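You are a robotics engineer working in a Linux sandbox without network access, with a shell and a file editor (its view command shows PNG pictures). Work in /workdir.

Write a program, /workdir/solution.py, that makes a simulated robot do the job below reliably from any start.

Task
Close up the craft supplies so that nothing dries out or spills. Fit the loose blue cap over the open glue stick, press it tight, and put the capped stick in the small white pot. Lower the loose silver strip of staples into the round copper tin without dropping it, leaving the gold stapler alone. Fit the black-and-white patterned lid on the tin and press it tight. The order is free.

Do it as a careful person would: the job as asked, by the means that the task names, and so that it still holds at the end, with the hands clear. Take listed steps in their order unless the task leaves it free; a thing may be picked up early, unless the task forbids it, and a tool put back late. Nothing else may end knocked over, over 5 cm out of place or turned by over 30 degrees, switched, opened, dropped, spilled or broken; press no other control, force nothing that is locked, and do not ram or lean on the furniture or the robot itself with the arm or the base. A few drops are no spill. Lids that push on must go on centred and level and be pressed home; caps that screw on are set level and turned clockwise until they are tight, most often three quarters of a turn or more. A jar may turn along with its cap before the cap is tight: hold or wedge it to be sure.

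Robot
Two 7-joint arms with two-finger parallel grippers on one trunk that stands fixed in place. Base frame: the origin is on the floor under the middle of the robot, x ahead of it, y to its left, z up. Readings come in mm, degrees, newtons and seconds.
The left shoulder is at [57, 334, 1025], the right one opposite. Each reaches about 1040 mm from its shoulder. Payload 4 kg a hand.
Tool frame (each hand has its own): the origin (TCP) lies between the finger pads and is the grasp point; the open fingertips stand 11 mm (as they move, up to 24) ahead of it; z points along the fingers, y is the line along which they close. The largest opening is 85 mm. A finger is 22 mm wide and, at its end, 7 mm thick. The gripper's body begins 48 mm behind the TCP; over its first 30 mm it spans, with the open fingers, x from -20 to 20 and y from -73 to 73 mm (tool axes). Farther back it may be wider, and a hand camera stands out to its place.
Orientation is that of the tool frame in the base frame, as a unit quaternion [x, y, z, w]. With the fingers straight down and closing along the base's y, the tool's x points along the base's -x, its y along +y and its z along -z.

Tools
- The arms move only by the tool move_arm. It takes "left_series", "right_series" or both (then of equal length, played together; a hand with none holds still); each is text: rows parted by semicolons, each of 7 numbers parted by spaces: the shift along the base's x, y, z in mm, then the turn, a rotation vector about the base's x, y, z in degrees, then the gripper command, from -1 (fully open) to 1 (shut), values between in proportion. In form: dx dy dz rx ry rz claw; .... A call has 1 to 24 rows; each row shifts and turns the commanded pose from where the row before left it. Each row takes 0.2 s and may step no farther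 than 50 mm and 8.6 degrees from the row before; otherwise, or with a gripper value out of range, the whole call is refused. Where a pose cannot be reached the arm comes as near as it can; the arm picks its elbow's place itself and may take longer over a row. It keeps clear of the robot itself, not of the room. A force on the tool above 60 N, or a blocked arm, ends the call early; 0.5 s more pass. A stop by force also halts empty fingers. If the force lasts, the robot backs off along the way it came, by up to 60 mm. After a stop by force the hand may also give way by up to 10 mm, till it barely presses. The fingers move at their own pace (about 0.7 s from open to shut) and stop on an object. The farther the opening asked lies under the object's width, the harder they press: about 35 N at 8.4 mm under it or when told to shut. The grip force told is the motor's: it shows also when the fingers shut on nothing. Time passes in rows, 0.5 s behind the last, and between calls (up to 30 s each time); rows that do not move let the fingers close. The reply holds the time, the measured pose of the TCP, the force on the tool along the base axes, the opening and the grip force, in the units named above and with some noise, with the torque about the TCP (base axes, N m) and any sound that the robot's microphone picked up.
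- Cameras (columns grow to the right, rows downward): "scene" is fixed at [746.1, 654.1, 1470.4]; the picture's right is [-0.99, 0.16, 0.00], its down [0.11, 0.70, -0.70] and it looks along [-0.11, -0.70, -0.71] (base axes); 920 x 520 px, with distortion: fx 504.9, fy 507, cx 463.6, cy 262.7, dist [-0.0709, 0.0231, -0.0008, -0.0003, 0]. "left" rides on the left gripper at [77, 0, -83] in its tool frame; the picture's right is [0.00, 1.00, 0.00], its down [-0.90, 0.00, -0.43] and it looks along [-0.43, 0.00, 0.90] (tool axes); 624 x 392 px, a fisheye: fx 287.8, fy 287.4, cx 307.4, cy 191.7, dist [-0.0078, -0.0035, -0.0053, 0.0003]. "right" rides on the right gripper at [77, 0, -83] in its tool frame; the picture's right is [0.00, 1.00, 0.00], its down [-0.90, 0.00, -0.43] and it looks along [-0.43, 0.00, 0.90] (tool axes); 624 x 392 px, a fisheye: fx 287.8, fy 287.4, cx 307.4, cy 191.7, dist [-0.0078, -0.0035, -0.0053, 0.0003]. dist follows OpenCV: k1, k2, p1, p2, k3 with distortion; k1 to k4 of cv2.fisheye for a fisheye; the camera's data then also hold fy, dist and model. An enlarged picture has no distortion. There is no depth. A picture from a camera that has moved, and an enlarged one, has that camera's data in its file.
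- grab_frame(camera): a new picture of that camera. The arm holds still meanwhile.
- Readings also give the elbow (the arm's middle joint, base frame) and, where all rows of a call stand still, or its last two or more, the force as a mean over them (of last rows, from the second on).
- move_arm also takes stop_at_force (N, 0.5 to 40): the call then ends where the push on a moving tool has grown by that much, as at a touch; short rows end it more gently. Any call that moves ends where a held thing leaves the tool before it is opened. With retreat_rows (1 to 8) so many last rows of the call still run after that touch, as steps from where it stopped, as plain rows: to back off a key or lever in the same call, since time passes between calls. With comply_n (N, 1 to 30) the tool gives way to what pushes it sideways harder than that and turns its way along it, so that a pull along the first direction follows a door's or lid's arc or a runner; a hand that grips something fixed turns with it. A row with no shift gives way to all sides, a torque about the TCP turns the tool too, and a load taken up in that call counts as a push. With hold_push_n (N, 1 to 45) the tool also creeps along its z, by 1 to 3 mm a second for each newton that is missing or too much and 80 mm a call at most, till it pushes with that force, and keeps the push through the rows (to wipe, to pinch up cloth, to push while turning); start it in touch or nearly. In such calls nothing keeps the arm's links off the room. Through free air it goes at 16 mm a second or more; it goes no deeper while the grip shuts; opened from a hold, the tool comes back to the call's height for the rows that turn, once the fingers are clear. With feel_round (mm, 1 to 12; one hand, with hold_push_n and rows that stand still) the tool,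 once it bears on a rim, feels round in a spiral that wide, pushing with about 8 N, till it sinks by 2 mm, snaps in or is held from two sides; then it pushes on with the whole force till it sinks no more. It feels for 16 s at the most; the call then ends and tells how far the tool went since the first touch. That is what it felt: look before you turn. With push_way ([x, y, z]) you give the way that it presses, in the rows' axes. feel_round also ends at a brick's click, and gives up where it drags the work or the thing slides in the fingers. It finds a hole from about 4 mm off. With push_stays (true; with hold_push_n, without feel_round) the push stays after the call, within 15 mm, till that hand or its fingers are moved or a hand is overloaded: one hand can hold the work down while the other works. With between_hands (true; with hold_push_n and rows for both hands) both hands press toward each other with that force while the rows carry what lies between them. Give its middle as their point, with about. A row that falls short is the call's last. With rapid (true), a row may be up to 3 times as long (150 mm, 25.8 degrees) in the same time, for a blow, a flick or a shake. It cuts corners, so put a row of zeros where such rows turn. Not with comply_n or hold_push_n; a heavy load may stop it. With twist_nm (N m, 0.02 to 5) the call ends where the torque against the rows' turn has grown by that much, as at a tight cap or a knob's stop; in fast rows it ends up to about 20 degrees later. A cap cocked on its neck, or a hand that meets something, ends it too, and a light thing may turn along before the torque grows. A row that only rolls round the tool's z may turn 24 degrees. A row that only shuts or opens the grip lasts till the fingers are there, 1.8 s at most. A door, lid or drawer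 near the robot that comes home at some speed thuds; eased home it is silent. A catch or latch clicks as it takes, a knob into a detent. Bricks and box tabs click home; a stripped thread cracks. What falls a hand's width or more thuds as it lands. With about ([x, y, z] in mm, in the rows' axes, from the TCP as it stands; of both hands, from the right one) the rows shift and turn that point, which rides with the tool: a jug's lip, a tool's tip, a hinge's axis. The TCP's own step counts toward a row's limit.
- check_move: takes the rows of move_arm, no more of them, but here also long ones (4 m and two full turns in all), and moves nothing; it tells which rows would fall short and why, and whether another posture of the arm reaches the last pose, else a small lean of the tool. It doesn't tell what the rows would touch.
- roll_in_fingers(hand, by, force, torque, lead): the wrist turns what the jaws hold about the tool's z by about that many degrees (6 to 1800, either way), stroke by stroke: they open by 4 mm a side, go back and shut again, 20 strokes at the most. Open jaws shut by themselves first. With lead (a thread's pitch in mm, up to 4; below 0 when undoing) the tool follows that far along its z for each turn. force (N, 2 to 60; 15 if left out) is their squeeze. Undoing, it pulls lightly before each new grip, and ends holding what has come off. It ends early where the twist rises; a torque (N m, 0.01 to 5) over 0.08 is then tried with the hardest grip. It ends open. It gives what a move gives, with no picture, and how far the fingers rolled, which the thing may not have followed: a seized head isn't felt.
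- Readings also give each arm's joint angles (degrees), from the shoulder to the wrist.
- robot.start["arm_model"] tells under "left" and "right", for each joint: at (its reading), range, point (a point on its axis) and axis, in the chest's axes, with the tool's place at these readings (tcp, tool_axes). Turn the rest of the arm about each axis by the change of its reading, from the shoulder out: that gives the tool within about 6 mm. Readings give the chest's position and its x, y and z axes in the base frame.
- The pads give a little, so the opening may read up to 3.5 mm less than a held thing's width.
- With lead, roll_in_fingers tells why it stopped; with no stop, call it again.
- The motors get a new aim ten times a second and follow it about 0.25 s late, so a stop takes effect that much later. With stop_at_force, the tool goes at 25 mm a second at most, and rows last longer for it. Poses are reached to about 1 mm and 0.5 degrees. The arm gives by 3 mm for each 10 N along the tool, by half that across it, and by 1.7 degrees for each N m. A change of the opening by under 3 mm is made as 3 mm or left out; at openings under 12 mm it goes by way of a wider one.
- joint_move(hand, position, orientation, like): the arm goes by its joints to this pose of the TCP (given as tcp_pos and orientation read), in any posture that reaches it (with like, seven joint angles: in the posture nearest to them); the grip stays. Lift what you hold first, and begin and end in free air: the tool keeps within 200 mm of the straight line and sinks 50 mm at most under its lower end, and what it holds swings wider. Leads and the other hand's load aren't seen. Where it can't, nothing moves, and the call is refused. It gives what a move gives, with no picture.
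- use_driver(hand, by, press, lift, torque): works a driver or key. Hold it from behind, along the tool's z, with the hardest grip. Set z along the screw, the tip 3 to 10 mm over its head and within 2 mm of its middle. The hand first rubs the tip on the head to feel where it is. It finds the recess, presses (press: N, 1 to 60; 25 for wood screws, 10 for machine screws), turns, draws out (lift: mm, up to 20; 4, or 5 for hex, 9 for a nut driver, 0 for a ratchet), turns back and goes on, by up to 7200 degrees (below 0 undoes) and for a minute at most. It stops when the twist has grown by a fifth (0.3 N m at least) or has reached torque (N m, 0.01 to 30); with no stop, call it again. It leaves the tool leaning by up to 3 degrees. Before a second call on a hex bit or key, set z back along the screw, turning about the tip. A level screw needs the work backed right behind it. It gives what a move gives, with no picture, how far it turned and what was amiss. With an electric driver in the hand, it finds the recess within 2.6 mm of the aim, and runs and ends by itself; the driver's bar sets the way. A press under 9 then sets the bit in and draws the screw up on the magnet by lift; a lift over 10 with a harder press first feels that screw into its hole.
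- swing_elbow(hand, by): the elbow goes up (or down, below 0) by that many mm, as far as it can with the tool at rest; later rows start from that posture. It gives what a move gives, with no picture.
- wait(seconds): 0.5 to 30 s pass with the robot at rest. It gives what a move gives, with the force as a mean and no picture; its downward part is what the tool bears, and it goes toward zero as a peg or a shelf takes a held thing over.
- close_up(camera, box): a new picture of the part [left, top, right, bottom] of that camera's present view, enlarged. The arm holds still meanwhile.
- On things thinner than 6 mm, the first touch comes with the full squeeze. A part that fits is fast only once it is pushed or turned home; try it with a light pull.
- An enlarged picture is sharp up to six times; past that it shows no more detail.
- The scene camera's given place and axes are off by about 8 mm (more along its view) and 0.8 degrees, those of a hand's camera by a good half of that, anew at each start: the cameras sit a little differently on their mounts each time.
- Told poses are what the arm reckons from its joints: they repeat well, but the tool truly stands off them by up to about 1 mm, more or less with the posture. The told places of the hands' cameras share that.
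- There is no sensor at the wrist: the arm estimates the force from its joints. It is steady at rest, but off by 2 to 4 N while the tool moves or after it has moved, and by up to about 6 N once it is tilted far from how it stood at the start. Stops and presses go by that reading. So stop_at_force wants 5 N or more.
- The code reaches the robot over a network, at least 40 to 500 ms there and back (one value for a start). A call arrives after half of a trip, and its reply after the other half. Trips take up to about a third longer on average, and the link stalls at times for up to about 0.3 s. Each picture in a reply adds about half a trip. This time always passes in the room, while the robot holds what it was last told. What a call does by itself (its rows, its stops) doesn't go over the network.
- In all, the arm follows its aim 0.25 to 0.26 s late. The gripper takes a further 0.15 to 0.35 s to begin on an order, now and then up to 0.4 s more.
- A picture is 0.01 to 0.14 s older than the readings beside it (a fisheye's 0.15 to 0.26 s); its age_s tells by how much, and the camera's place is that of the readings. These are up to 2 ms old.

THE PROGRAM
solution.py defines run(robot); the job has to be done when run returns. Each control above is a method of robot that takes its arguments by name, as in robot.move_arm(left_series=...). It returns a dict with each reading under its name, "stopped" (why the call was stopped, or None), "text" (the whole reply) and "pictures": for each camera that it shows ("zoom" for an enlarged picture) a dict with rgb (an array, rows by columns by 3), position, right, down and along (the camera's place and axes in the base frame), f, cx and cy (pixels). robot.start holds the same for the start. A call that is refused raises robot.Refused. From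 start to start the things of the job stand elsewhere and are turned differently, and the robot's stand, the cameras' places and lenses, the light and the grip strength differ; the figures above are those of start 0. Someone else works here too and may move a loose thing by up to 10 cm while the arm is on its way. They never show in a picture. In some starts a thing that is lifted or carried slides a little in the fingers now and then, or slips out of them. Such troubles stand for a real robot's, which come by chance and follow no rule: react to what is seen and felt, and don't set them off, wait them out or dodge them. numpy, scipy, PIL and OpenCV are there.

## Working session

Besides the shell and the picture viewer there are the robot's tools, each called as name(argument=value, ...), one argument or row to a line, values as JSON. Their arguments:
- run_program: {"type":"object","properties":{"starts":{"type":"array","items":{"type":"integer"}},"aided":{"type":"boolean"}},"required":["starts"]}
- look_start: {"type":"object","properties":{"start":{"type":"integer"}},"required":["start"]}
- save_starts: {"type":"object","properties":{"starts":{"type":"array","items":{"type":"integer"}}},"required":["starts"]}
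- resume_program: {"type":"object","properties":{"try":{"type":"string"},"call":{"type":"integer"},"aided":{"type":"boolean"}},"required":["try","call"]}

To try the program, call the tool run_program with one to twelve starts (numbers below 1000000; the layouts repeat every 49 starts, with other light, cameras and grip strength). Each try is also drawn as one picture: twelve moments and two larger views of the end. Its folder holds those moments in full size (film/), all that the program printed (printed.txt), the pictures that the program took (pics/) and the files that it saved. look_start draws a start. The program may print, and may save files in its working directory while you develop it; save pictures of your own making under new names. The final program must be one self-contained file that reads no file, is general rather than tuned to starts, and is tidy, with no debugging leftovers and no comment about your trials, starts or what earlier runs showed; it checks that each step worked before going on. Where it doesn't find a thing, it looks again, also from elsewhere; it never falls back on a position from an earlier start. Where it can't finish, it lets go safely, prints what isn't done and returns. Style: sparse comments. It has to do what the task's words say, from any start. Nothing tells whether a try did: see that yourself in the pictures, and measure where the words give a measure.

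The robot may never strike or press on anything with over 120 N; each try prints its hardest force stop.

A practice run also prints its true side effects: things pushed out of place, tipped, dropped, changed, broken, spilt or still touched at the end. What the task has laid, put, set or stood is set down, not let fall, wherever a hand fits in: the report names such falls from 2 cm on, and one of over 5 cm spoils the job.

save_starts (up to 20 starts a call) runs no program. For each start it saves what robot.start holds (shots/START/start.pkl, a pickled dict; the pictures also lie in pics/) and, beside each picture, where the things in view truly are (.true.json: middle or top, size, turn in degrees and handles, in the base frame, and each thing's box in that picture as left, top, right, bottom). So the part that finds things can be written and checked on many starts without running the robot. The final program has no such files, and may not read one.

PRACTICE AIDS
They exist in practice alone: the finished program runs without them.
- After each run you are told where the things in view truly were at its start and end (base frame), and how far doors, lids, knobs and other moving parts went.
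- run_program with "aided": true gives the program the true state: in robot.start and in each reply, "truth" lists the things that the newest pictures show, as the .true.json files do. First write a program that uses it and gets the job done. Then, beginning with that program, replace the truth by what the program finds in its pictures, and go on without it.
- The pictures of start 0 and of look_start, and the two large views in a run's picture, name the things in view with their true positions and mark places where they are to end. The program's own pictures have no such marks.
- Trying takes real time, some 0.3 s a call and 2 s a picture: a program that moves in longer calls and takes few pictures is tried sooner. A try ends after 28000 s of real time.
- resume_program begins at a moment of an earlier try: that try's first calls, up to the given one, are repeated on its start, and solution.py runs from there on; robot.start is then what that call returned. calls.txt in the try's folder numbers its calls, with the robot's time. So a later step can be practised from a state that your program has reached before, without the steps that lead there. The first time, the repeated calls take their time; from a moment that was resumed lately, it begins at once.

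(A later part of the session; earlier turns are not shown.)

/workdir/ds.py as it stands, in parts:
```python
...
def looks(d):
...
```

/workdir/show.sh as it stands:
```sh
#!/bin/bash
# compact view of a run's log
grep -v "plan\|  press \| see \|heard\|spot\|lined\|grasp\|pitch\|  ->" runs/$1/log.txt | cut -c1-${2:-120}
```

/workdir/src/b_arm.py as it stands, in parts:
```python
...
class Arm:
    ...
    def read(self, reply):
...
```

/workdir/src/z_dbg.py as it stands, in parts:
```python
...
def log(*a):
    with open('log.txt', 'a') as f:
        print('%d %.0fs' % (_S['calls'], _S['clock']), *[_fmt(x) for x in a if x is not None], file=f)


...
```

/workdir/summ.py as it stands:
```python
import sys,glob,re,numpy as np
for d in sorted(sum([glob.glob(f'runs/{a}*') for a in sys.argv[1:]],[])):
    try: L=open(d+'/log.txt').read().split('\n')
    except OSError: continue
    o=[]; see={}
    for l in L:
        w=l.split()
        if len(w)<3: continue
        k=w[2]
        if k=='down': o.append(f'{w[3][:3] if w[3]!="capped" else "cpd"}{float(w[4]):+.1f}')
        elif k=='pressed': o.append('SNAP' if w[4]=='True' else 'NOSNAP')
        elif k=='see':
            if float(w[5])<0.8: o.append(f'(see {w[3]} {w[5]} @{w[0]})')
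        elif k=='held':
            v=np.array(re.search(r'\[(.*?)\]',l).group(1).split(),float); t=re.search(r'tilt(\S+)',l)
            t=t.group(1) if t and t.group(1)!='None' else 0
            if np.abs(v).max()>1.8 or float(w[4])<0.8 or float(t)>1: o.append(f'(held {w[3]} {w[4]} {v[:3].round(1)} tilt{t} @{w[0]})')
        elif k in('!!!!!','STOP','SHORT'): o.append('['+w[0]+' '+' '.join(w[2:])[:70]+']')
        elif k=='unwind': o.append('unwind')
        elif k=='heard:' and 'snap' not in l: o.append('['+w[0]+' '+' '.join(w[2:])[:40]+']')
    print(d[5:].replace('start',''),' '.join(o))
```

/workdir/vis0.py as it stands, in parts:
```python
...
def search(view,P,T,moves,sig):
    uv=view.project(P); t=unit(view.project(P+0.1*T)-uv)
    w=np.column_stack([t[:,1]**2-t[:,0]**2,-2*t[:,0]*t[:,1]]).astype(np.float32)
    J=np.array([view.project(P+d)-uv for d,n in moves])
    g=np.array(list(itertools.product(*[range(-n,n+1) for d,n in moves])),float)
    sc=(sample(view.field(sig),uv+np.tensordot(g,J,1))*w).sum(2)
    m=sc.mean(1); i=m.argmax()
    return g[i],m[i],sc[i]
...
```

```bash
cd /workdir && python3 summ.py 025; ./show.sh 025_start12 160; sed -n 1,400p src/a_vision.py
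```

```text
025_10 cap-0.4 SNAP cpd-0.2 sta-0.7 lid-0.1 SNAP
025_11 (see lid 0.79 @50) unwind cap-0.1 [132 STOP stopped in row 1 (right hand): the arm was blocked; the commanded] NOSNAP cpd+0.2 sta-0.4 lid-0.6 SNAP
025_12 unwind cap-0.7 SNAP (held capped 0.67 [1.6 1.3 2.7] tilt1 @161) cpd+2.5 (see staples 0.07 @186) [186 !!!!! the staples is not where it was] unwind (held staples 0.89 [-0.4  2.  -0. ] tilt0 @236) sta-0.1 (held lid 0.86 [-0.   2.1 -0.3] tilt0 @276) lid+3.3 (see tin 0.00 @285) (see tin 0.00 @292) (see tin 0.00 @299) (see tin 0.00 @306) [306 !!!!! the tin is not where it was] lid+10.3 [312 !!!!! the lid cannot be put down] lid+10.3 [318 !!!!! the lid cannot be put down] lid+10.3 [324 !!!!! the lid cannot be put down] lid+10.9 [330 !!!!! the lid cannot be put down] lid+10.9 [336 !!!!! the lid cannot be put down] lid+10.7 [342 !!!!! the lid cannot be put down] [344 heard: thud]
025_13 cap+0.2 (see capped 0.78 @112) SNAP cpd-0.6 sta-0.3 lid-0.0 SNAP
025_17 unwind cap+0.2 SNAP cpd-0.1 sta-0.1 (held lid 0.89 [ 2.4 -0.2  0.4] tilt0 @247) lid+0.0 SNAP
025_18 unwind cap-0.9 SNAP cpd+0.2 sta-0.3 lid+3.6 lid-0.1 SNAP
025_19 cap-0.3 SNAP cpd-0.5 sta-0.6 (see lid 0.78 @221) lid+2.2 SNAP
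025_20 unwind (see stick 0.78 @101) cap-0.7 SNAP cpd+0.5 (held staples 0.94 [ 0.6  2.  -0.1] tilt0 @204) sta-0.2 lid+0.2 SNAP
025_21 cap-0.1 SNAP cpd+0.2 sta-0.6 lid+1.6 SNAP
025_22 unwind cap-0.8 SNAP cpd-0.3 sta+0.1 (see lid 0.77 @224) lid+2.6 (held lid 0.62 [2.9 0.8 1.2] tilt6 @258) lid+1.2 SNAP
025_23 unwind cap-1.2 SNAP cpd+0.0 sta-0.1 lid+4.0 (held lid 0.90 [-1.   0.7 -1.9] tilt2 @252) lid-1.1 SNAP
025_24 (held cap 0.94 [-0.7  1.9 -0.7] tilt0 @104) cap-0.8 SNAP cpd-0.2 sta-0.3 lid+2.3 (held lid 0.77 [ 0.2  0.3 -1. ] tilt6 @252) lid+1.4 (see closed 0.73 @262) [281 STOP stopped in row 1 (left hand): the arm was blocked; the commanded ] NOSNAP
40 58s calib right [  -0.55    1.52   -2.01    0.09   -0.04   -0.18   -0.01  731.01 -139.62] 0.24 0.65
60 82s calib left [ -2.47  -2.02  -3.92   0.36   0.48   0.08  -0.   609.43 265.05] 0.27 0.41
68 92s unwind left [  70.7   13.3  105.3  110.8  152.   -58.3 -135. ]
75 116s ===== cover cap
105 157s held cap 0.94 [-0.32 -0.74 -0.99  0.    0.    0.  ] err[0.9 0.8] tilt0 z[845.0, 873.0]
110 164s down cap -0.69 True [ 0.61  0.65 -0.69 -0.04 -0.18 -0.14]
113 168s ===== tighten capped
120 176s touch capped 1.17 1.50 <[601.  84. 869.] az37 t20>
128 183s pressed capped True [-0.44 -0.88  0.07]
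130 186s ===== stow capped
136 196s review lid 0.34 err[ 1.  -1.9] tilt0 z[750.0, 759.0]
136 196s review staples 0.61 err[-1.1 -1.1] tilt0 z[750.0, 756.0]
161 219s held capped 0.67 [1.56 1.3  2.7  0.   0.   0.  ] err[-0.2  1. ] tilt1 z[899.0, 928.0]
163 225s down capped 2.50 True [-0.04  0.07  2.5   0.   -0.16 -0.12]
171 233s ===== stow staples
186 247s !!!!! the staples is not where it was
203 266s ===== stow staples
205 277s unwind right [ 93.5   4.1 118.7 111.3 -14.8  52.8  32.2]
236 312s held staples 0.89 [-0.37  2.   -0.03  0.    0.    0.  ] err[-0.9  0.9] tilt0 z[780.0, 786.0]
238 315s down staples -0.13 True [ 0.66  0.55 -0.13  0.02  0.05  0.  ]
246 323s ===== cover lid
276 350s held lid 0.86 [-0.03  2.09 -0.28  0.    0.    0.  ] err[-0.4  0.8] tilt0 z[781.0, 790.0]
280 357s down lid 3.32 True [ 0.43  0.88  3.32 -0.1  -0.09  0.18]
306 381s !!!!! the tin is not where it was
310 386s held lid 0.89 [-0.4   0.7  -0.14  0.    0.    0.  ] err[-0.6  1.6] tilt1 z[765.0, 775.0]
311 388s down lid 10.28 True [-0.24 -0.27 10.28  0.24 -0.23 -0.04]
312 389s !!!!! the lid cannot be put down
316 393s held lid 0.90 [-0.   -0.47 -0.23  0.    0.    0.  ] err[-0.9  1.2] tilt1 z[764.0, 775.0]
317 395s down lid 10.26 True [ 0.76  0.16 10.26 -0.21  0.35  0.03]
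318 396s !!!!! the lid cannot be put down
322 399s held lid 0.89 [-0.29 -0.07  0.38  0.    0.    0.  ] err[-0.6  1.9] tilt0 z[765.0, 775.0]
323 401s down lid 10.33 True [-0.23 -0.2  10.33  0.35 -0.23  0.08]
324 402s !!!!! the lid cannot be put down
328 406s held lid 0.90 [0.21 0.24 0.1  0.   0.   0.  ] err[-1.   2.1] tilt1 z[764.0, 775.0]
329 408s down lid 10.94 True [-0.42  0.14 10.94 -0.21  0.24  0.03]
330 409s !!!!! the lid cannot be put down
334 412s held lid 0.89 [ 0.11  0.08 -0.06  0.    0.    0.  ] err[-0.4  1.2] tilt1 z[764.0, 775.0]
335 414s down lid 10.87 True [ 0.29  0.02 10.87 -0.21  0.24  0.03]
336 415s !!!!! the lid cannot be put down
340 419s held lid 0.91 [ 0.13 -0.08  0.14  0.    0.    0.  ] err[-0.9  1.8] tilt1 z[765.0, 775.0]
341 421s down lid 10.72 True [-0.08  0.73 10.72  0.01 -0.22  0.05]
342 422s !!!!! the lid cannot be put down
"""Cap the glue stick and stand it in the pot; put the staples in the tin and close it."""
import itertools
import re
from collections import namedtuple

import cv2
import numpy as np
from scipy.optimize import least_squares
from scipy.spatial.transform import Rotation as Rot

X, Y, UP = np.eye(3)
DESK = 750.0
WORK_DEPTH = (480, 1030)
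HANDS = ('left', 'right')


def unit(v):
    return v / np.linalg.norm(v, axis=-1, keepdims=True)


def turn(axis, degrees):
    return Rot.from_rotvec(np.radians(degrees) * np.asarray(axis, float))


def ramp(value, low, high):
    return np.clip((value - low) / (high - low), 0, 1)


def heading(v):
    return np.degrees(np.arctan2(v[1], v[0]))


def apart(a, b):
    return float(np.hypot(a[0] - b[0], a[1] - b[1]))


class Pose(namedtuple('Pose', 'p rot')):
    def apply(self, points):
        return self.p + self.rot.apply(points)

    def __mul__(self, other):
        return Pose(self.apply(other.p), self.rot * other.rot)

    def inv(self):
        return Pose(-self.rot.inv().apply(self.p), self.rot.inv())

    def shifted(self, by):
        return Pose(self.p + by, self.rot)

    def turned(self, rot, about):
        return Pose(about + rot.apply(self.p - about), rot * self.rot)


def standing(xy, lift=0.0, yaw=0.0):
    return Pose(np.array([xy[0], xy[1], DESK + lift]), turn(UP, yaw))


# ---------------------------------------------------------------- shapes

def circle(radius, z, n=60):
    a = (np.arange(n) + 0.5) * 2 * np.pi / n
    out = np.column_stack([np.cos(a), np.sin(a), np.zeros(n)])
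    return radius * out + z * UP, np.cross(UP, out)


def line(a, b, n):
    a, b = np.array(a, float), np.array(b, float)
    return a + np.outer((np.arange(n) + 0.5) / n, b - a), np.tile(unit(b - a), (n, 1))


class Shape:
    """Edges and coloured patches of a thing, in a frame at the middle of its foot."""
    clarity = 1

    def seen(self, points, eye):
        rays = np.geomspace(0.8, 90, 24)[:, None] * unit(eye - points)[:, None]
        return ~self.inside(points[:, None] + rays).any(1)

    def edges(self, eye):
        points, along = (np.concatenate(part) for part in zip(*self.curves(eye)))
        seen = self.seen(points, eye)
        return points[seen], along[seen]


class Round(Shape):
    yaws, turns = (0,), ()

    def __init__(self, outline, rings, paint, side=None, clarity=1):
        self.radii, self.heights = np.array(outline, float).T
        self.radius, self.height = self.radii.max(), self.heights[-1]
        self.rings = self.rims = [circle(*ring) for ring in rings]
        self.side, self.clarity = side, clarity
        self.paint = {colour: np.concatenate([circle(*ring, 24)[0] for ring in zones])
                      for colour, zones in paint.items()}
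        self.posts = np.array([[0, 0, self.radius]])
        self.body = np.concatenate([circle(self.radius, z, 16)[0] for z in np.linspace(0, self.height, 6)])

    def inside(self, q):
        limit = np.interp(q[..., 2], self.heights, self.radii, left=0, right=0)
        return np.hypot(q[..., 0], q[..., 1]) < limit - 0.25

    def curves(self, eye):
        away = np.hypot(*eye[:2])
        if not self.side or away < 3 * self.radius:
            return self.rings
        radius, low, high = self.side
        grazing = np.degrees(np.arccos(radius / away))
        feet = [turn(UP, heading(eye) + s * grazing).apply(radius * X) for s in (-1, 1)]
        return self.rings + [line(foot + low * UP, foot + high * UP, int(high - low) // 2) for foot in feet]


class Bar(Shape):
    yaws, turns, clarity = range(0, 180, 9), [(UP, 8)], 0.8

    def __init__(self, length, width, height):
        a, b = length / 2, width / 2
        self.half, self.radius, self.height = np.array([a, b]), np.hypot(a, b), height
        top = [line([-a, s, height], [a, s, height], 30) for s in (-b, b)]
        top += [line([s, -b, height], [s, b, height], 15) for s in (-a, a)]
        self.lines = top + [line([-a, s, 0], [a, s, 0], 10) for s in (-b, b)]
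        self.rims = top
        self.paint = {'grey': line([4 - a, 0, height], [a - 4, 0, height], 20)[0]}
        self.posts = np.array([[x, 0, b + 1] for x in np.linspace(b - a, a - b, 7)])
        self.body = np.concatenate([points for points, _ in self.lines[4:]])

    def inside(self, q):
        return (np.abs(q[..., :2]) < self.half - 0.25).all(-1) & (q[..., 2] < self.height)

    def curves(self, eye):
        return self.lines


STICK_BODY = [(13, 0), (13, 12), (12.6, 12.1), (12.6, 65)]
SHAPES = {
    'lid': Round([(34, 0), (34, 7), (32.1, 9)], [(34, 7), (32.1, 9), (27.8, 9), (34, 0)],
                 {'copper': [(30.5, 9)], 'pattern': [(8, 9), (14, 9), (19, 9), (24, 9)]}),
    'tin': Round([(31.8, 0), (31.8, 16)], [(31.8, 16), (31.15, 16), (31.8, 0)],
                 {'copper': [(16, 16), (22, 16), (28, 16)]}),
    'cap': Round([(12.9, 0), (12.9, 27), (11.85, 28)], [(12.85, 27), (11.85, 28), (12.9, 0)],
                 {'blue': [(4, 28), (9, 28)]}, (12.9, 1, 26)),
    'stick': Round(STICK_BODY + [(10.85, 65.1), (10.85, 73), (9.5, 73.1), (9.5, 79.5), (8.5, 81)],
                   [(9.5, 79.5), (10.85, 73), (12.6, 65), (12.65, 60), (12.65, 12.3), (13, 0)],
                   {'grey': [(3, 81), (7, 81)], 'blue': [(13, 6), (13, 10), (12.7, 62.5)]}, (12.6, 13, 64), 0.62),
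    'capped': Round(STICK_BODY + [(12.9, 65.1), (12.9, 92), (11.85, 93)],
                    [(12.85, 92), (11.85, 93), (12.65, 60), (12.65, 12.3)],
                    {'blue': [(4, 93), (9, 93)]}, (12.7, 13, 91)),
    'closed': Round([(31.8, 0), (31.8, 11.9), (34, 12), (34, 19), (32.1, 21)],
                    [(34, 19), (32.1, 21), (27.8, 21), (34, 12)],
                    {'copper': [(30.5, 21)], 'pattern': [(8, 21), (14, 21), (19, 21), (24, 21)]}),
    'pot': Round([(25, 0), (34, 40), (35.3, 70)], [(35, 70), (33, 70)],
                 {'grey': [(20, 70), (28, 70)], 'shade': [(8, 70), (16, 70), (24, 70)]}),
    'potted': Round([(25, 0), (34, 40), (35.3, 70), (13, 70.1), (13, 97)], [(35, 70), (33, 70)],
                    {'blue': [(4, 97), (9, 97)]}),
    'staples': Bar(50, 12.6, 6.3),
}


# ---------------------------------------------------------------- pictures

Sight = namedtuple('Sight', 'pose score')


def sample(image, uv):
    maps = uv.reshape(-1, uv.shape[-2], 2).astype(np.float32)
    parts = [cv2.remap(image, maps[i:i + 30000], None, cv2.INTER_LINEAR)
             for i in range(0, len(maps), 30000)]
    return np.concatenate(parts).reshape(uv.shape[:-1] + image.shape[2:])


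def camera_pose(picture):
    axes = np.column_stack([picture[k] for k in ('right', 'down', 'along')])
    return Pose(np.array(picture['position']), Rot.from_matrix(axes))


class View:
    """An enlarged (pinhole) picture, seen from the told camera pose corrected by `mount`."""

    def __init__(self, picture, mount):
        self.told = camera_pose(picture)
        self.camera = self.told * mount
        self.f, self.centre = picture['f'], np.array([picture['cx'], picture['cy']])
        self.log = np.log(picture['rgb'].astype(np.float32) + 15)
        self.fields = {}
        warmth = self.log[..., 0] - self.log[..., 2]
        self.cast = np.median(np.append(warmth[np.abs(warmth) < 0.4], 0))
        self.level = np.median(self.log[..., 1])
        self.blue = ramp(self.cast - warmth, 0.08, 0.28) * (picture['rgb'][..., 0] < 220)
        self.pale = ramp(np.abs(warmth - self.cast), 0.35, 0.2) * ramp(self.log[..., 1] - self.level, -0.8, -0.5)

    def project(self, points):
        v = (points - self.camera.p) @ self.camera.rot.as_matrix()
        return self.centre + self.f * v[..., :2] / np.maximum(v[..., 2:], 1)

    def ray(self, uv):
        return self.camera.rot.apply(np.append((np.array(uv) - self.centre) / self.f, 1))

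    def holds(self, points):
        uv = self.project(points)
        return ((uv > 1) & (uv < np.array(self.log.shape[1::-1]) - 2)).all(-1)

    def field(self, blur):
        """Edge direction (as a doubled angle) times the log of edge contrast over noise."""
        if blur not in self.fields:
            smooth = cv2.GaussianBlur(self.log, (0, 0), blur)
            gx, gy = (cv2.Sobel(smooth, cv2.CV_32F, a, 1 - a) * (blur / 3.2) for a in (1, 0))
            xx, yy, xy = (gx * gx).mean(2), (gy * gy).mean(2), (gx * gy).mean(2)
            energy = xx + yy + 1e-9
            floor = 0.03 ** 2 + 3 * np.percentile(energy[::4, ::4], 35)
            self.fields[blur] = np.dstack([xx - yy, 2 * xy]) * (np.log1p(energy / floor) / energy)[..., None]
        return self.fields[blur]

    def across(self, points, along):
        t = unit(self.project(points + 0.1 * along) - self.project(points))
        return np.column_stack([t[:, 1] ** 2 - t[:, 0] ** 2, -2 * t[:, 0] * t[:, 1]]).astype(np.float32)

    def shown(self, points, along):
        """The share of these points at which the picture has an edge that runs this way."""
        field = sample(self.field(1.2), self.project(points))
        strength = np.linalg.norm(field, axis=1) + 1e-6
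        agreement = (field * self.across(points, along)).sum(1) / strength
        return np.mean(ramp(strength, 0.5, 1.1) * ramp(agreement, 0.55, 0.85))

    def edges(self, shape, pose):
        points, along = shape.edges(pose.inv().apply(self.camera.p))
        return pose.apply(points), pose.rot.apply(along)

    def patch(self, shape, pose, colour):
        points, eye = shape.paint.get(colour, np.empty((0, 3))), pose.inv().apply(self.camera.p)
        normals = np.where(points[:, 2:] < shape.height, unit(points * (X + Y) + 1e-6), UP)
        facing = (normals * unit(eye - points)).sum(1) > 0.15
        return pose.apply(points[facing & shape.seen(points, eye)])

    def fit(self, shape, pose, slides, turns=()):
        """Coarse-to-fine search for the pose; slides and turns are (axis, largest amount)."""
        pixel = np.linalg.norm(pose.p + shape.height * UP - self.camera.p) / self.f
        slides = [slide for slide in slides if slide[1]]
        axes = [(a, 0 * a) for a, _ in slides] + [(0 * a, a) for a, _ in turns]
        spans = np.array([s for _, s in (*slides, *turns)], float)
        limits = spans.copy()
        gone = 0 * spans
        coarse = float(np.clip(round(1 / pixel), 2, 6))
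        for blur, step in ((coarse, 1.2 * coarse), (coarse / 2, 0.5 * coarse), (1.2, 0.7), (1.2, 0.25)):
            points, along = self.edges(shape, pose)
            weights, n = self.across(points, along), len(points)
            if step > 0.7:
                points = np.concatenate([points, self.patch(shape, pose, 'blue')])
            pivot = points.mean(0)
            uv = self.project(points)
            moves = np.array([self.project(points + d + np.cross(np.radians(w), points - pivot)) - uv
                              for d, w in axes])
            steps = np.minimum(step / np.sqrt((moves ** 2).sum(2).mean(1)), spans / 2)
            counts = np.ceil(spans / steps).astype(int)
            grid = np.array(list(itertools.product(*[range(-k, k + 1) for k in counts]))) * steps
            grid = grid[(np.abs(gone + grid) <= limits + steps).all(1)]
            scores = []
            for part in np.array_split(grid, len(grid) // 3000 + 1):
                at = uv + np.tensordot(part, moves, 1)
                score = (sample(self.field(blur), at[:, :n]) * weights).sum(2).mean(1)
                scores.append(score + 2 * sample(self.blue, at[:, n:]).mean(1) if len(uv) > n else score)
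            best = grid[np.concatenate(scores).argmax()]
            d, w = np.tensordot(best, np.array(axes), 1)
            pose = pose.turned(Rot.from_rotvec(np.radians(w)), pivot).shifted(d)
            gone, spans = gone + best, 1.2 * steps
        return Sight(pose, self.judge(shape, pose))

    def judge(self, shape, pose):
        """0 to 1: the share of the shape's edges that show, lowered where colours are wrong."""
        points, along = self.edges(shape, pose)
        if self.holds(points).mean() < 0.7:
            return 0.0
        score = min(1, self.shown(points, along) / shape.clarity)
        if isinstance(shape, Bar):
            a, b = shape.half
            beyond = [[line([e * (a + 3), s, shape.height], [e * (a + 14), s, shape.height], 8)
                       for s in (-b, b)] for e in (-1, 1)]
            runs_on = [[self.shown(pose.apply(p), pose.rot.apply(t)) for p, t in end] for end in beyond]
            score *= 1 - np.mean(runs_on, axis=1).max() ** 2
        for colour in shape.paint:
            patch = self.patch(shape, pose, colour)
            score *= self.share(colour, sample(self.log, self.project(patch))) if len(patch) else 0.85
        return float(score)

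    def share(self, colour, pixels):
        warmth = pixels[:, 0] - pixels[:, 2] - self.cast
        if colour == 'blue':
            return min(1, 2 * ramp(-warmth, 0.05, 0.2).mean())
        if colour == 'copper':
            return min(1, 1.4 * np.mean((warmth > 0.25) & (pixels[:, 0] - pixels[:, 1] > 0.45 * warmth)))
        if colour == 'shade':
            return np.clip((self.level - np.percentile(pixels[:, 1], 20)) / 0.3, 0.2, 1)
        grey = min(1, 1.2 * np.mean(np.abs(warmth) < 0.25))
        return grey * min(1, pixels[:, 1].std() / 0.15) if colour == 'pattern' else grey

    def plain(self, points):
        """How bare the desk looks at these points, from 0 to 1 each."""
        uv = self.project(points)
        bare = ramp(np.linalg.norm(sample(self.field(1.2), uv), axis=-1), 2.2, 1.2) * sample(self.pale, uv)
        return np.where(self.holds(points), bare, 0.75)

    def alone(self, shape, pose):
        around = np.concatenate([circle(gap + r, 0, 24)[0] + [x, y, 0]
                                 for x, y, r in shape.posts for gap in (10, 16, 22)])
        outside = np.linalg.norm(around[:, None, :2] - shape.posts[:, :2], axis=2) > shape.posts[:, 2] + 8
        around = around[outside.all(1)]
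        return self.plain(pose.apply(around[shape.seen(around, pose.inv().apply(self.camera.p))])).mean()

    def hints(self, shape, keep):
        """Rough poses anywhere on the desk at which the shape's rims match the picture."""
        h, w = self.log.shape[:2]
        drop = self.camera.p[2] - DESK - shape.height
        rays = np.array([self.ray(uv) for uv in ((0, 0), (w, 0), (0, h), (w, h))])
        corners = self.camera.p[:2] + drop * rays[:, :2] / np.maximum(-rays[:, 2:], 0.7)
        corners[:, 0] = np.clip(corners[:, 0], *WORK_DEPTH)
        cell = 1.5 * drop / self.f
        xs, ys = (np.arange(lo, hi + cell, cell) for lo, hi in zip(corners.min(0), corners.max(0)))
        grid = np.stack(np.meshgrid(xs, ys, DESK, indexing='ij'), -1)[:, :, 0]
        n = int(shape.radius / cell) + 2
        maps, flats = np.zeros((len(shape.yaws),) + grid.shape[:2], np.float32), {}
        for rim in shape.rims:
            z = rim[0][0, 2]
            if z not in flats:
                flat = sample(self.field(1.2), self.project(grid + z * UP))
                flats[z] = cv2.split(flat / np.maximum(np.linalg.norm(flat, axis=2, keepdims=True), 1.4))
            for i, yaw in enumerate(shape.yaws):
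                points, along = (turn(UP, yaw).apply(part) for part in rim)
                kernel = np.zeros((2 * n + 1, 2 * n + 1, 2), np.float32)
                cells = tuple(np.round(points[:, :2] / cell).astype(int).T + n)
                np.add.at(kernel, cells, self.across(grid.mean((0, 1)) + points, along) / len(points))
                match = sum(cv2.filter2D(flat, -1, part) for flat, part in zip(flats[z], cv2.split(kernel)))
                maps[i] += np.sqrt(np.maximum(match, 0))
        bare = cv2.blur(self.plain(grid), (2 * n + int(40 / cell),) * 2)
        best, which = maps.max(0) ** 2 * bare, maps.argmax(0)
        if 'blue' in shape.paint:
            zone = sample(self.blue, self.project(grid + shape.paint['blue'][0, 2] * UP))
            best *= np.minimum(cv2.blur(zone, (2 * n, 2 * n)), 0.1) + 0.02
        peaks = np.argwhere(best == cv2.dilate(best, np.ones((n, n), np.uint8)))
        peaks = peaks[np.argsort(-best[tuple(peaks.T)])[:keep]]
        return [standing(grid[i, j], 0, shape.yaws[which[i, j]]) for i, j in peaks]

    def grounded(self, shape, pose, foot):
        """The pose slid along the line of sight until its foot is at the known height."""
        ray = pose.p + shape.height * UP - self.camera.p
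        return pose.shifted(ray * (foot - pose.p[2]) / ray[2])

    def scan(self, shape):
        sights = [self.fit(shape, pose, [(X, 11), (Y, 11), (unit(pose.p - self.camera.p), 12)], shape.turns)
                  for pose in self.hints(shape, 6)]
        return [Sight(self.grounded(shape, pose, DESK), score ** 2 * self.alone(shape, pose) ** 0.5)
                for pose, score in sights if score > 0.4]


def spot(shape, views):
    """Likely places of the shape, best first; every view that holds a place has its say."""
    found = sorted((s for view in views for s in view.scan(shape)), key=lambda s: -s.score)
    places = []
    for pose, score in found[:8]:
        if all(apart(pose.p, other.pose.p) > 25 for other in places):
            top = pose.apply(circle(shape.radius, shape.height)[0])
            votes = [view.fit(shape, pose, [(X, 20), (Y, 20), (UP, 8)]).score
                     for view in views if view.holds(top).all()]
            places.append(Sight(pose, score * (1 + np.mean(votes or [0]) ** 2) / 2))
    return sorted(places, key=lambda s: -s.score)
```

```bash
cd /workdir && grep -n -B14 -A6 "STOP" runs/025_start11/log.txt | cut -c1-330; grep -n -B14 -A6 "STOP" runs/025_start24/log.txt | cut -c1-330; ls runs/025_start11 | head -20
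```

```text
41-118 185s   press [-0.1   0.2  -0.8  -0.05 -0.24 -0.14] 5.20 0.00 False
42-119 186s   press [ 0.6   0.   -1.    0.2   0.28 -0.08] 7.60 0.00 False
43-120 187s   press [ 0.3   0.3  -1.1  -0.26 -0.16  0.29] 10.30 0.00 False
44-121 188s   press [ 1.4   0.5  -0.9   0.13  0.02 -0.09] 13.20 0.00 False
45-122 188s   press [ 0.5   0.4  -1.1   0.17 -0.2  -0.1 ] 15.80 0.00 False
46-123 189s   press [ 0.2   0.2  -1.1   0.21 -0.42 -0.11] 17.90 0.00 False
47-124 190s   press [ 0.6   0.5  -1.2  -0.15 -0.28  0.44] 21.30 0.00 False
48-125 191s   press [ 0.2   0.   -1.3   0.11  0.15 -0.11] 23.80 0.00 False
49-126 192s   press [ 0.9   0.4  -1.2   0.08 -0.33 -0.12] 26.80 0.00 False
50-127 193s   press [ 1.6   0.7  -1.1   0.12 -0.55 -0.13] 29.40 0.00 False
51-128 194s   press [ 0.2  -0.2  -1.5   0.16  0.14  0.27] 31.00 0.00 False
52-129 195s   press [ 0.3  -0.1  -1.5   0.07  0.01  0.24] 34.80 0.00 False
53-130 196s   press [ 0.6   0.3  -1.5  -0.25 -0.27 -0.29] 36.80 0.00 False
54-131 197s   press [ 1.    0.4  -1.5   0.22 -0.08  0.15] 40.20 0.00 False
55:132 198s    STOP stopped in row 1 (right hand): the arm was blocked; the commanded pose is now the measured one
56-133 199s pressed capped False [0.64 0.03 0.37]
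57-135 202s touch again capped 0.27
58-137 205s ===== stow capped
59-137 205s plan capped right 1.19 <[690. -99. 849.] az20 t25> 26.50 <[643. 156. 853.] az40 t25>
60-144 214s plan capped right 1.19 <[691. -98. 849.] az20 t25> 26.50 <[642. 157. 853.] az40 t25>
61-148 218s see capped right 0.96 [694.38 -96.97 750.  ] err[-0.6  1. ] tilt0 z[815.0, 843.0]
94-267 446s   press [ 0.4  -0.2  -0.2  -0.03 -0.11  0.01] 2.60 0.00 False
95-268 447s   press [ 0.4  -0.2  -0.3  -0.08 -0.35 -0.01] 4.00 0.00 False
96-269 448s   press [ 0.5  -0.2  -0.5  -0.11 -0.46 -0.  ] 6.20 0.00 False
97-270 449s   press [ 0.9  -0.3  -0.5   0.22 -0.05  0.05] 9.10 0.00 False
98-271 450s   press [ 1.1  -0.4  -0.6   0.28 -0.18  0.19] 10.90 0.00 False
99-272 452s   press [ 1.2  -0.2  -0.9  -0.33 -0.06 -0.2 ] 13.60 0.00 False
100-273 453s   press [ 1.   -0.1  -1.   -0.19 -0.33 -0.03] 15.70 0.00 False
101-274 454s   press [ 0.9   0.   -1.   -0.19 -0.33 -0.03] 17.80 0.00 False
102-275 455s   press [ 0.9   0.   -1.3   0.11 -0.03  0.02] 19.70 0.00 False
103-276 456s   press [ 0.8   0.1  -1.4   0.08 -0.13  0.03] 22.10 0.00 False
104-277 458s   press [ 0.8   0.1  -1.4   0.03 -0.26  0.12] 23.90 0.00 False
105-278 459s   press [ 0.7   0.1  -1.5   0.04 -0.61  0.27] 26.20 0.00 False
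106-279 460s   press [ 0.8   0.4  -1.5  -0.47 -0.03 -0.11] 28.40 0.00 False
107-280 461s   press [ 0.9   0.2  -1.5   0.16  0.08 -0.09] 31.00 0.00 False
108:281 463s    STOP stopped in row 1 (left hand): the arm was blocked; the commanded pose is now the measured one
109-282 464s pressed closed False [ 0.18 -0.01 -0.31]
110-284 467s touch again closed -0.31
calls.txt
film
film.png
log.txt
looks.pkl
pics
printed.txt
solution.py
trace.txt
v024_cap.jpg
v027_cap.jpg
v030_cap.jpg
v033_cap.jpg
v036_cap.jpg
v039_cap.jpg
v044_lid.jpg
v047_lid.jpg
v050_lid.jpg
v053_lid.jpg
v056_lid.jpg
```

```bash
cd /workdir && grep -n "touch\|down\|heard" runs/025_start11/log.txt | cut -c1-200; grep -n "touch\|down\|heard" runs/025_start24/log.txt | cut -c1-200; cat runs/025_start11/printed.txt | head -30; sed -n 105,135p runs/025_start11/calls.txt | cut -c1-150; ls runs/025_start11/film; python3 - <<'E'
import pickle
for r in ('025_start11','025_start24','025_start12'):
    f=open(f'/workdir/runs/{r}/looks.pkl','rb'); L=[]
    while True:
        try: L.append(pickle.load(f))
        except EOFError: break
    print(r)
    for l in L[-14:]:
        print(l['call'],[(t['name'],t.get('foot_top_z'),t.get('tilt')) for t in l['truth'] if 'lid' in t['name'] or 'cap' in t['name'] or 'tin' in t['name']])
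E
```

```text
35:105 167s down cap -0.15 True [ 0.77 -0.36 -0.15  0.08 -0.12 -0.07]
38:116 183s    heard: snap
39:116 183s touch capped 0.87 -1.10 <[696. -97. 869.] az20 t20>
57:135 202s touch again capped 0.27
68:168 245s down capped 0.16 True [-0.28  0.29  0.16 -0.17 -0.04  0.09]
81:207 293s down staples -0.39 True [ 1.16  0.32 -0.39  0.18  0.1   0.26]
95:246 336s down lid -0.62 True [-0.2   0.63 -0.62 -0.11 -0.18 -0.07]
98:256 350s touch closed -1.23 1.70 <[787. 264. 797.] az-5 t20>
105:263 356s    heard: snap
33:106 195s down cap -0.84 True [ 0.71  1.04 -0.84 -0.13 -0.16 -0.05]
36:117 214s touch capped 0.87 -1.00 <[ 632. -281.  869.] az5 t20>
42:123 221s    heard: snap
56:162 288s down capped -0.24 True [ 0.29 -0.28 -0.24 -0.28 -0.63 -0.21]
70:201 343s down staples -0.35 True [ 1.03 -0.76 -0.35  0.14 -0.08  0.37]
85:243 407s down lid 2.32 True [ 0.18  0.2   2.32 -0.07 -0.17 -0.1 ]
90:256 428s down lid 1.39 True [ 0.15  0.08  1.39 -0.14 -0.18 -0.25]
93:266 444s touch closed 2.29 2.90 <[842. 244. 797.] az-26 t25>
110:284 467s touch again closed -0.31
105 166.6 s move_arm
106 168.0 s move_arm
107 169.5 s move_arm
108 171.2 s move_arm
109 173.1 s move_arm
110 174.3 s wait
111 174.5 s close_up
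112 177.1 s move_arm
113 179.0 s move_arm
114 180.1 s move_arm
115 181.4 s move_arm
116 183.0 s move_arm
117 183.9 s move_arm
118 184.9 s move_arm
119 185.8 s move_arm
120 186.7 s move_arm
121 187.6 s move_arm
122 188.5 s move_arm
123 189.4 s move_arm
124 190.4 s move_arm
125 191.3 s move_arm
126 192.2 s move_arm
127 193.1 s move_arm
128 194.0 s move_arm
129 194.9 s move_arm
130 195.8 s move_arm
131 196.8 s move_arm
132 198.2 s move_arm
133 199.1 s move_arm
134 200.2 s move_arm
135 201.7 s move_arm
00_0s.png
01_22s.png
02_45s.png
03_62s.png
04_88s.png
05_114s.png
06_146s.png
07_173s.png
08_217s.png
09_257s.png
10_321s.png
11_365s.png
025_start11
176 [('round copper tin', [750.0, 766.0], 0), ('glue cap', [819.0, 847.0], 0), ('patterned tin lid', [750.0, 759.0], 0)]
182 [('round copper tin', [750.0, 766.0], 0), ('patterned tin lid', [750.0, 759.0], 0), ('glue cap', [819.0, 847.0], 0)]
186 [('round copper tin', [750.0, 766.0], 0), ('patterned tin lid', [750.0, 759.0], 0), ('glue cap', [819.0, 847.0], 0)]
190 [('round copper tin', [750.0, 766.0], 0), ('patterned tin lid', [750.0, 759.0], 0), ('glue cap', [819.0, 847.0], 0)]
201 [('round copper tin', [750.0, 766.0], 0), ('patterned tin lid', [750.0, 759.0], 0), ('glue cap', [819.0, 847.0], 0)]
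205 [('round copper tin', [750.0, 766.0], 0), ('patterned tin lid', [750.0, 759.0], 0), ('glue cap', [819.0, 847.0], 0)]
213 [('round copper tin', [750.0, 766.0], 0), ('patterned tin lid', [750.0, 759.0], 0), ('glue cap', [819.0, 847.0], 0)]
215 [('round copper tin', [750.0, 766.0], 0), ('patterned tin lid', [750.0, 759.0], 0), ('glue cap', [819.0, 847.0], 0)]
219 [('round copper tin', [750.0, 766.0], 0), ('glue cap', [819.0, 847.0], 0), ('patterned tin lid', [750.0, 759.0], 0)]
223 [('round copper tin', [750.0, 766.0], 0), ('patterned tin lid', [750.0, 759.0], 0), ('glue cap', [819.0, 847.0], 0)]
227 [('round copper tin', [750.0, 766.0], 0), ('patterned tin lid', [750.0, 759.0], 0), ('glue cap', [819.0, 847.0], 0)]
238 [('round copper tin', [750.0, 766.0], 0), ('patterned tin lid', [795.0, 804.0], 0), ('glue cap', [819.0, 847.0], 0)]
242 [('round copper tin', [750.0, 766.0], 0), ('patterned tin lid', [780.0, 790.0], 0), ('glue cap', [819.0, 847.0], 0)]
252 [('round copper tin', [750.0, 766.0], 0), ('patterned tin lid', [762.0, 771.0], 0), ('glue cap', [819.0, 847.0], 0)]
025_start24
185 [('round copper tin', [750.0, 766.0], 0), ('patterned tin lid', [750.0, 759.0], 0), ('glue cap', [819.0, 847.0], 0)]
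195 [('round copper tin', [750.0, 766.0], 0), ('glue cap', [819.0, 847.0], 0), ('patterned tin lid', [750.0, 759.0], 0)]
199 [('round copper tin', [750.0, 766.0], 0), ('glue cap', [819.0, 847.0], 0), ('patterned tin lid', [750.0, 759.0], 0)]
207 [('round copper tin', [750.0, 766.0], 0), ('glue cap', [819.0, 847.0], 0), ('patterned tin lid', [750.0, 759.0], 0)]
209 [('round copper tin', [750.0, 766.0], 0), ('glue cap', [819.0, 847.0], 0), ('patterned tin lid', [750.0, 759.0], 0)]
213 [('round copper tin', [750.0, 766.0], 0), ('glue cap', [819.0, 847.0], 0), ('patterned tin lid', [750.0, 759.0], 0)]
216 [('round copper tin', [750.0, 766.0], 0), ('glue cap', [819.0, 847.0], 0), ('patterned tin lid', [750.0, 759.0], 0)]
220 [('round copper tin', [750.0, 766.0], 0), ('patterned tin lid', [750.0, 759.0], 0), ('glue cap', [819.0, 847.0], 0)]
224 [('round copper tin', [750.0, 766.0], 0), ('patterned tin lid', [750.0, 759.0], 0), ('glue cap', [819.0, 847.0], 0)]
235 [('round copper tin', [750.0, 766.0], 0), ('patterned tin lid', [790.0, 800.0], 0), ('glue cap', [819.0, 847.0], 0)]
239 [('round copper tin', [750.0, 766.0], 0), ('patterned tin lid', [780.0, 790.0], 0), ('glue cap', [819.0, 847.0], 0)]
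248 [('round copper tin', [750.0, 766.0], 0), ('patterned tin lid', [785.0, 803.0], 6), ('glue cap', [819.0, 847.0], 0)]
252 [('round copper tin', [750.0, 766.0], 0), ('patterned tin lid', [776.0, 793.0], 6), ('glue cap', [819.0, 847.0], 0)]
262 [('round copper tin', [750.0, 766.0], 0), ('patterned tin lid', [760.0, 778.0], 6), ('glue cap', [819.0, 847.0], 0)]
025_start12
276 [('round copper tin', [750.0, 766.0], 0), ('patterned tin lid', [781.0, 790.0], 0)]
285 [('round copper tin', [778.0, 795.0], 1), ('patterned tin lid', [789.0, 799.0], 1)]
288 [('round copper tin', [938.0, 955.0], 1), ('patterned tin lid', [949.0, 959.0], 1)]
292 [('round copper tin', [779.0, 796.0], 1), ('patterned tin lid', [789.0, 799.0], 1)]
295 [('round copper tin', [938.0, 955.0], 1), ('patterned tin lid', [948.0, 958.0], 1)]
299 [('round copper tin', [778.0, 795.0], 1), ('patterned tin lid', [789.0, 799.0], 1)]
302 [('round copper tin', [938.0, 955.0], 1), ('patterned tin lid', [949.0, 959.0], 1)]
306 [('round copper tin', [779.0, 795.0], 1), ('patterned tin lid', [789.0, 799.0], 1)]
310 [('round copper tin', [754.0, 771.0], 1), ('patterned tin lid', [765.0, 775.0], 1), ('glue cap', [819.0, 847.0], 0)]
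316 [('round copper tin', [754.0, 771.0], 1), ('patterned tin lid', [764.0, 775.0], 1), ('glue cap', [819.0, 847.0], 0)]
322 [('round copper tin', [755.0, 771.0], 0), ('patterned tin lid', [765.0, 775.0], 0), ('glue cap', [819.0, 847.0], 0)]
328 [('round copper tin', [754.0, 771.0], 1), ('patterned tin lid', [764.0, 775.0], 1), ('glue cap', [819.0, 847.0], 0)]
334 [('round copper tin', [754.0, 771.0], 1), ('patterned tin lid', [764.0, 775.0], 1), ('glue cap', [819.0, 847.0], 0)]
340 [('round copper tin', [754.0, 771.0], 1), ('patterned tin lid', [765.0, 775.0], 1), ('glue cap', [819.0, 847.0], 0)]
```

```bash
cd /workdir && grep -n "heard" runs/025_start12/log.txt | cut -c1-200; sed -n 90,112p runs/025_start24/log.txt | cut -c1-140; python3 - <<'E'
import glob,re
for d in sorted(glob.glob('/workdir/runs/02[2-5]*')):
    try: L=open(d+'/log.txt').read().split('\n')
    except OSError: continue
    o=[];last=0
    for i,l in enumerate(L):
        w=l.split()
        if len(w)<3: continue
        if w[2]=='touch': last=0; o.append(f'| {w[3]} t{w[4]}')
        if w[2]=='press':
            m=re.search(r'\] (\S+) ',l); f=float(m.group(1))
            if 'True' in l: o.append(f'snap@{last:.0f}/{f:.0f}')
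            last=f
    print(d[14:],' '.join(o))
E
```

```text
45:127 182s    heard: snap
100:280 357s    heard: snap
131:344 427s    heard: thud
256 428s down lid 1.39 True [ 0.15  0.08  1.39 -0.14 -0.18 -0.25]
259 433s ===== tighten closed
262 437s see closed left 0.73 [841.26 244.17 752.69] err[ 0.1 -1.2] tilt6 z[760.0, 778.0]
266 444s touch closed 2.29 2.90 <[842. 244. 797.] az-26 t25>
267 446s   press [ 0.4  -0.2  -0.2  -0.03 -0.11  0.01] 2.60 0.00 False
268 447s   press [ 0.4  -0.2  -0.3  -0.08 -0.35 -0.01] 4.00 0.00 False
269 448s   press [ 0.5  -0.2  -0.5  -0.11 -0.46 -0.  ] 6.20 0.00 False
270 449s   press [ 0.9  -0.3  -0.5   0.22 -0.05  0.05] 9.10 0.00 False
271 450s   press [ 1.1  -0.4  -0.6   0.28 -0.18  0.19] 10.90 0.00 False
272 452s   press [ 1.2  -0.2  -0.9  -0.33 -0.06 -0.2 ] 13.60 0.00 False
273 453s   press [ 1.   -0.1  -1.   -0.19 -0.33 -0.03] 15.70 0.00 False
274 454s   press [ 0.9   0.   -1.   -0.19 -0.33 -0.03] 17.80 0.00 False
275 455s   press [ 0.9   0.   -1.3   0.11 -0.03  0.02] 19.70 0.00 False
276 456s   press [ 0.8   0.1  -1.4   0.08 -0.13  0.03] 22.10 0.00 False
277 458s   press [ 0.8   0.1  -1.4   0.03 -0.26  0.12] 23.90 0.00 False
278 459s   press [ 0.7   0.1  -1.5   0.04 -0.61  0.27] 26.20 0.00 False
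279 460s   press [ 0.8   0.4  -1.5  -0.47 -0.03 -0.11] 28.40 0.00 False
280 461s   press [ 0.9   0.2  -1.5   0.16  0.08 -0.09] 31.00 0.00 False
281 463s    STOP stopped in row 1 (left hand): the arm was blocked; the commanded pose is now the measured one
282 464s pressed closed False [ 0.18 -0.01 -0.31]
284 467s touch again closed -0.31
024_start15 | capped t1.57 snap@16/18 | closed t2.09 snap@20/21
024_start16 | capped t1.17 snap@17/18 | closed t-0.63 snap@14/15
024_start2 | capped t1.17 snap@12/13 | closed t-0.63 snap@19/22
024_start4 | capped t1.57 snap@11/12 | closed t-0.03 snap@12/15
024_start6 | capped t1.32 snap@17/21 | closed t-0.73 snap@16/17
024_start8 | capped t0.52 snap@18/20 | closed t-0.33 snap@20/21
025_start10 | capped t1.27 snap@17/20 | closed t-0.33 snap@21/24
025_start11 | capped t0.87 | again tcapped | closed t-1.23 snap@14/16
025_start12 | capped t1.17 snap@14/17
025_start13 | capped t1.62 snap@15/17 | closed t-0.33 snap@18/21
025_start17 | capped t1.67 snap@20/22 | closed t-0.33 snap@12/16
025_start18 | capped t1.67 snap@24/26 | closed t-0.73 snap@10/14
025_start19 | capped t0.94 snap@13/12 | closed t0.87 snap@14/16
025_start20 | capped t1.37 snap@21/22 | closed t0.27 snap@17/19
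025_start21 | capped t1.37 snap@16/18 | closed t-0.13 snap@12/13
025_start22 | capped t1.27 snap@25/27 | closed t-0.43 snap@17/19
025_start23 | capped t0.77 snap@23/26 | closed t0.07 snap@20/23
025_start24 | capped t0.87 snap@15/18 | closed t2.29 | again tclosed
```

View /workdir/runs/025_start24/film.png

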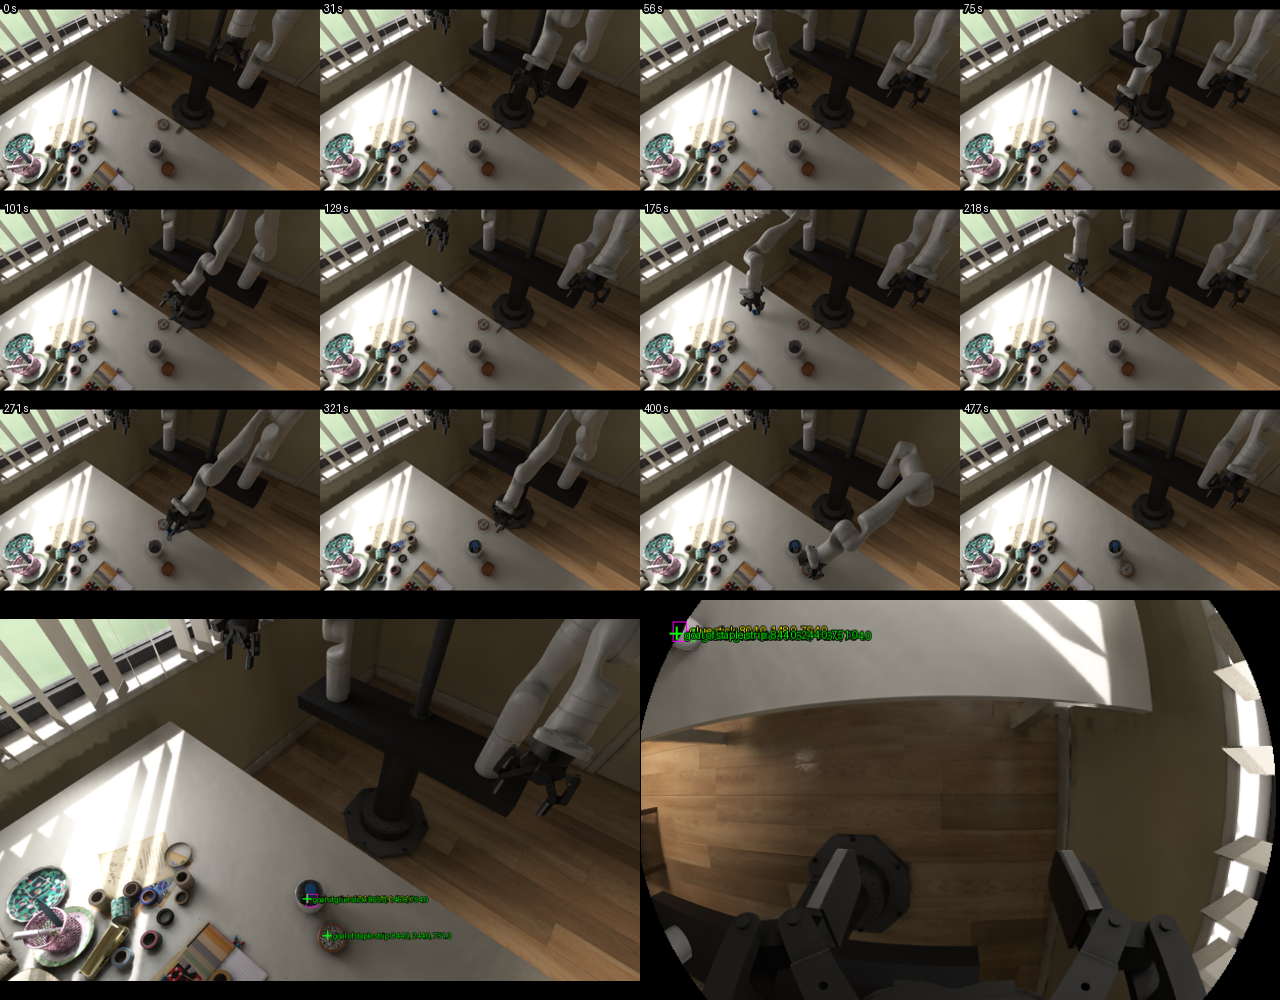

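```bash
cd /workdir && cp solution.py tmp/solution_025.py && cat > solution.py <<'E'
import numpy as np
def show(tag, r):
    t = [(x['name'], x.get('foot_top_z'), x.get('tilt'), x.get('centre')) for x in r.get('truth') or [] if 'tin' in x['name']]
    print(tag, r['left_tcp_pos'], r['left_ft_force'], r['stopped'], [l for l in r['text'].split('\n') if l.startswith('heard')], t)
def run(robot):
    show('start', robot.start)
    show('cu', robot.close_up(camera='left', box=[200, 150, 420, 330]))
    for f in (20, 30, 38, 45):
        r = robot.move_arm(left_series=';'.join(['0 0 0 0 0 0 1'] * 6), hold_push_n=f, push_way=[0, 0, -1])
        show(f, r)
    print(r['text'][:1500])
    show('up', robot.move_arm(left_series=';'.join(['0 0 10 0 0 0 1'] * 6)))
    show('cu', robot.close_up(camera='left', box=[200, 150, 420, 330]))
E
```

```text
(no output)
```

resume_program(
  try="025_start24",
  call=284,
  aided=true,
)

```text
start 24: the program crashed; ended at 468 s after 1 calls; force stops 0; side effects: charm tin/cap is still touched; picture: runs/026_start24/film.png
truly, at the start (base frame, mm): glue stick middle [631.0, -284.0, 790.0], turned 2.0 degrees; white cup top [805.0, 146.0, 754.0], turned 102.0 degrees; staple strip middle [630.0, 172.0, 753.0], turned 179.0 degrees; copper tin top [838.0, 250.0, 751.0], turned -163.0 degrees; round copper tin middle [838.0, 250.0, 758.0], turned -163.0 degrees
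truly, at the end (base frame, mm): glue stick middle [804.0, 148.0, 794.0], turned 34.0 degrees; white cup top [805.0, 146.0, 754.0], turned 102.0 degrees; staple strip middle [843.0, 242.0, 757.0], turned 158.0 degrees; copper tin top [844.0, 244.0, 751.0], turned -163.0 degrees; round copper tin middle [844.0, 244.0, 758.0], turned -163.0 degrees; patterned tin lid middle [844.0, 244.0, 766.0], turned -108.0 degrees; small white pot middle [805.0, 146.0, 785.0], turned 102.0 degrees; glue cap middle [804.0, 148.0, 833.0], turned -54.0 degrees; curl of backing paper middle [966.0, 162.0, 753.0], its own corners [[995.0, 172.0, 750.0], [947.0, 135.0, 750.0], [947.0, 135.0, 756.0], [995.0, 172.0, 756.0]], 77% lying open; pen cap middle [899.0, 440.0, 756.0], turned -88.0 degrees; bead page marker middle [992.0, 79.0, 755.0], turned to 0.4 degrees (shut -100.0, open 100.0); bead page marker middle [993.0, 62.0, 755.0], turned to 0.4 degrees (shut -100.0, open 100.0); black journal pen middle [897.0, 494.0, 755.0], turned -88.0 degrees; torn length of washi tape middle [1074.0, 106.0, 767.0], its own corners [[1081.0, 136.0, 755.0], [1099.0, 115.0, 755.0], [1098.0, 115.0, 778.0], [1081.0, 136.0, 778.0]], 19% lying open; vintage label tape roll middle [1076.0, 108.0, 767.0], turned -88.0 degrees; wide lime tape roll middle [1081.0, 391.0, 766.0], turned 67.0 degrees
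truly, parts that move: bead page marker turns from -100 (shut) to 100 (open) degrees: 0.4 at the start, 0.4 to 0.4 on the way, 0.4 at the end; bead page marker turns from -100 (shut) to 100 (open) degrees: 0.4 at the start, 0.4 to 0.4 on the way, 0.4 at the end; squared page turns from 0 (shut) to 180 (open) degrees: 180 at the start, 180 to 180 on the way, 180 at the end; journal front cover turns from 0 (shut) to 180 (open) degrees: 180 at the start, 180 to 180 on the way, 180 at the end
start [842.6, 244.2, 797.1] [1.7, -0.7, 2.8] stopped in row 4 (left hand): the force on the tool changed by as much as was asked; the commanded pose now lies on the row's line, as far along as the tool got [] [('copper tin', None, None, None), ('round copper tin', [750.0, 766.0], 0, [844.0, 244.0, 758.0]), ('patterned tin lid', [762.0, 771.0], 0, [844.0, 244.0, 766.0])]
Traceback (most recent call last):
  File "solution.py", line 7, in run
    show('cu', robot.close_up(camera='left', box=[200, 150, 420, 330]))
    ~~~~^^^^^^^^^^^^^^^^^^^^^^^^^^^^^^^^^^^^^^^^^^^^^^^^^^^^^^^^^^^^^^^
  File "solution.py", line 4, in show
    print(tag, r['left_tcp_pos'], r['left_ft_force'], r['stopped'], [l for l in r['text'].split('\n') if l.startswith('heard')], t)
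               ~^^^^^^^^^^^^^^^^
KeyError: 'left_tcp_pos'
```

```bash
cd /workdir && sed -i "s/print(tag, r\['left_tcp_pos'\], r\['left_ft_force'\]/print(tag, r.get('left_tcp_pos'), r.get('left_ft_force')/" solution.py && sed -i "s/    print(r\['text'\]\[:1500\])/    print(r['text'][:600])/" solution.py
```

```text
(no output)
```

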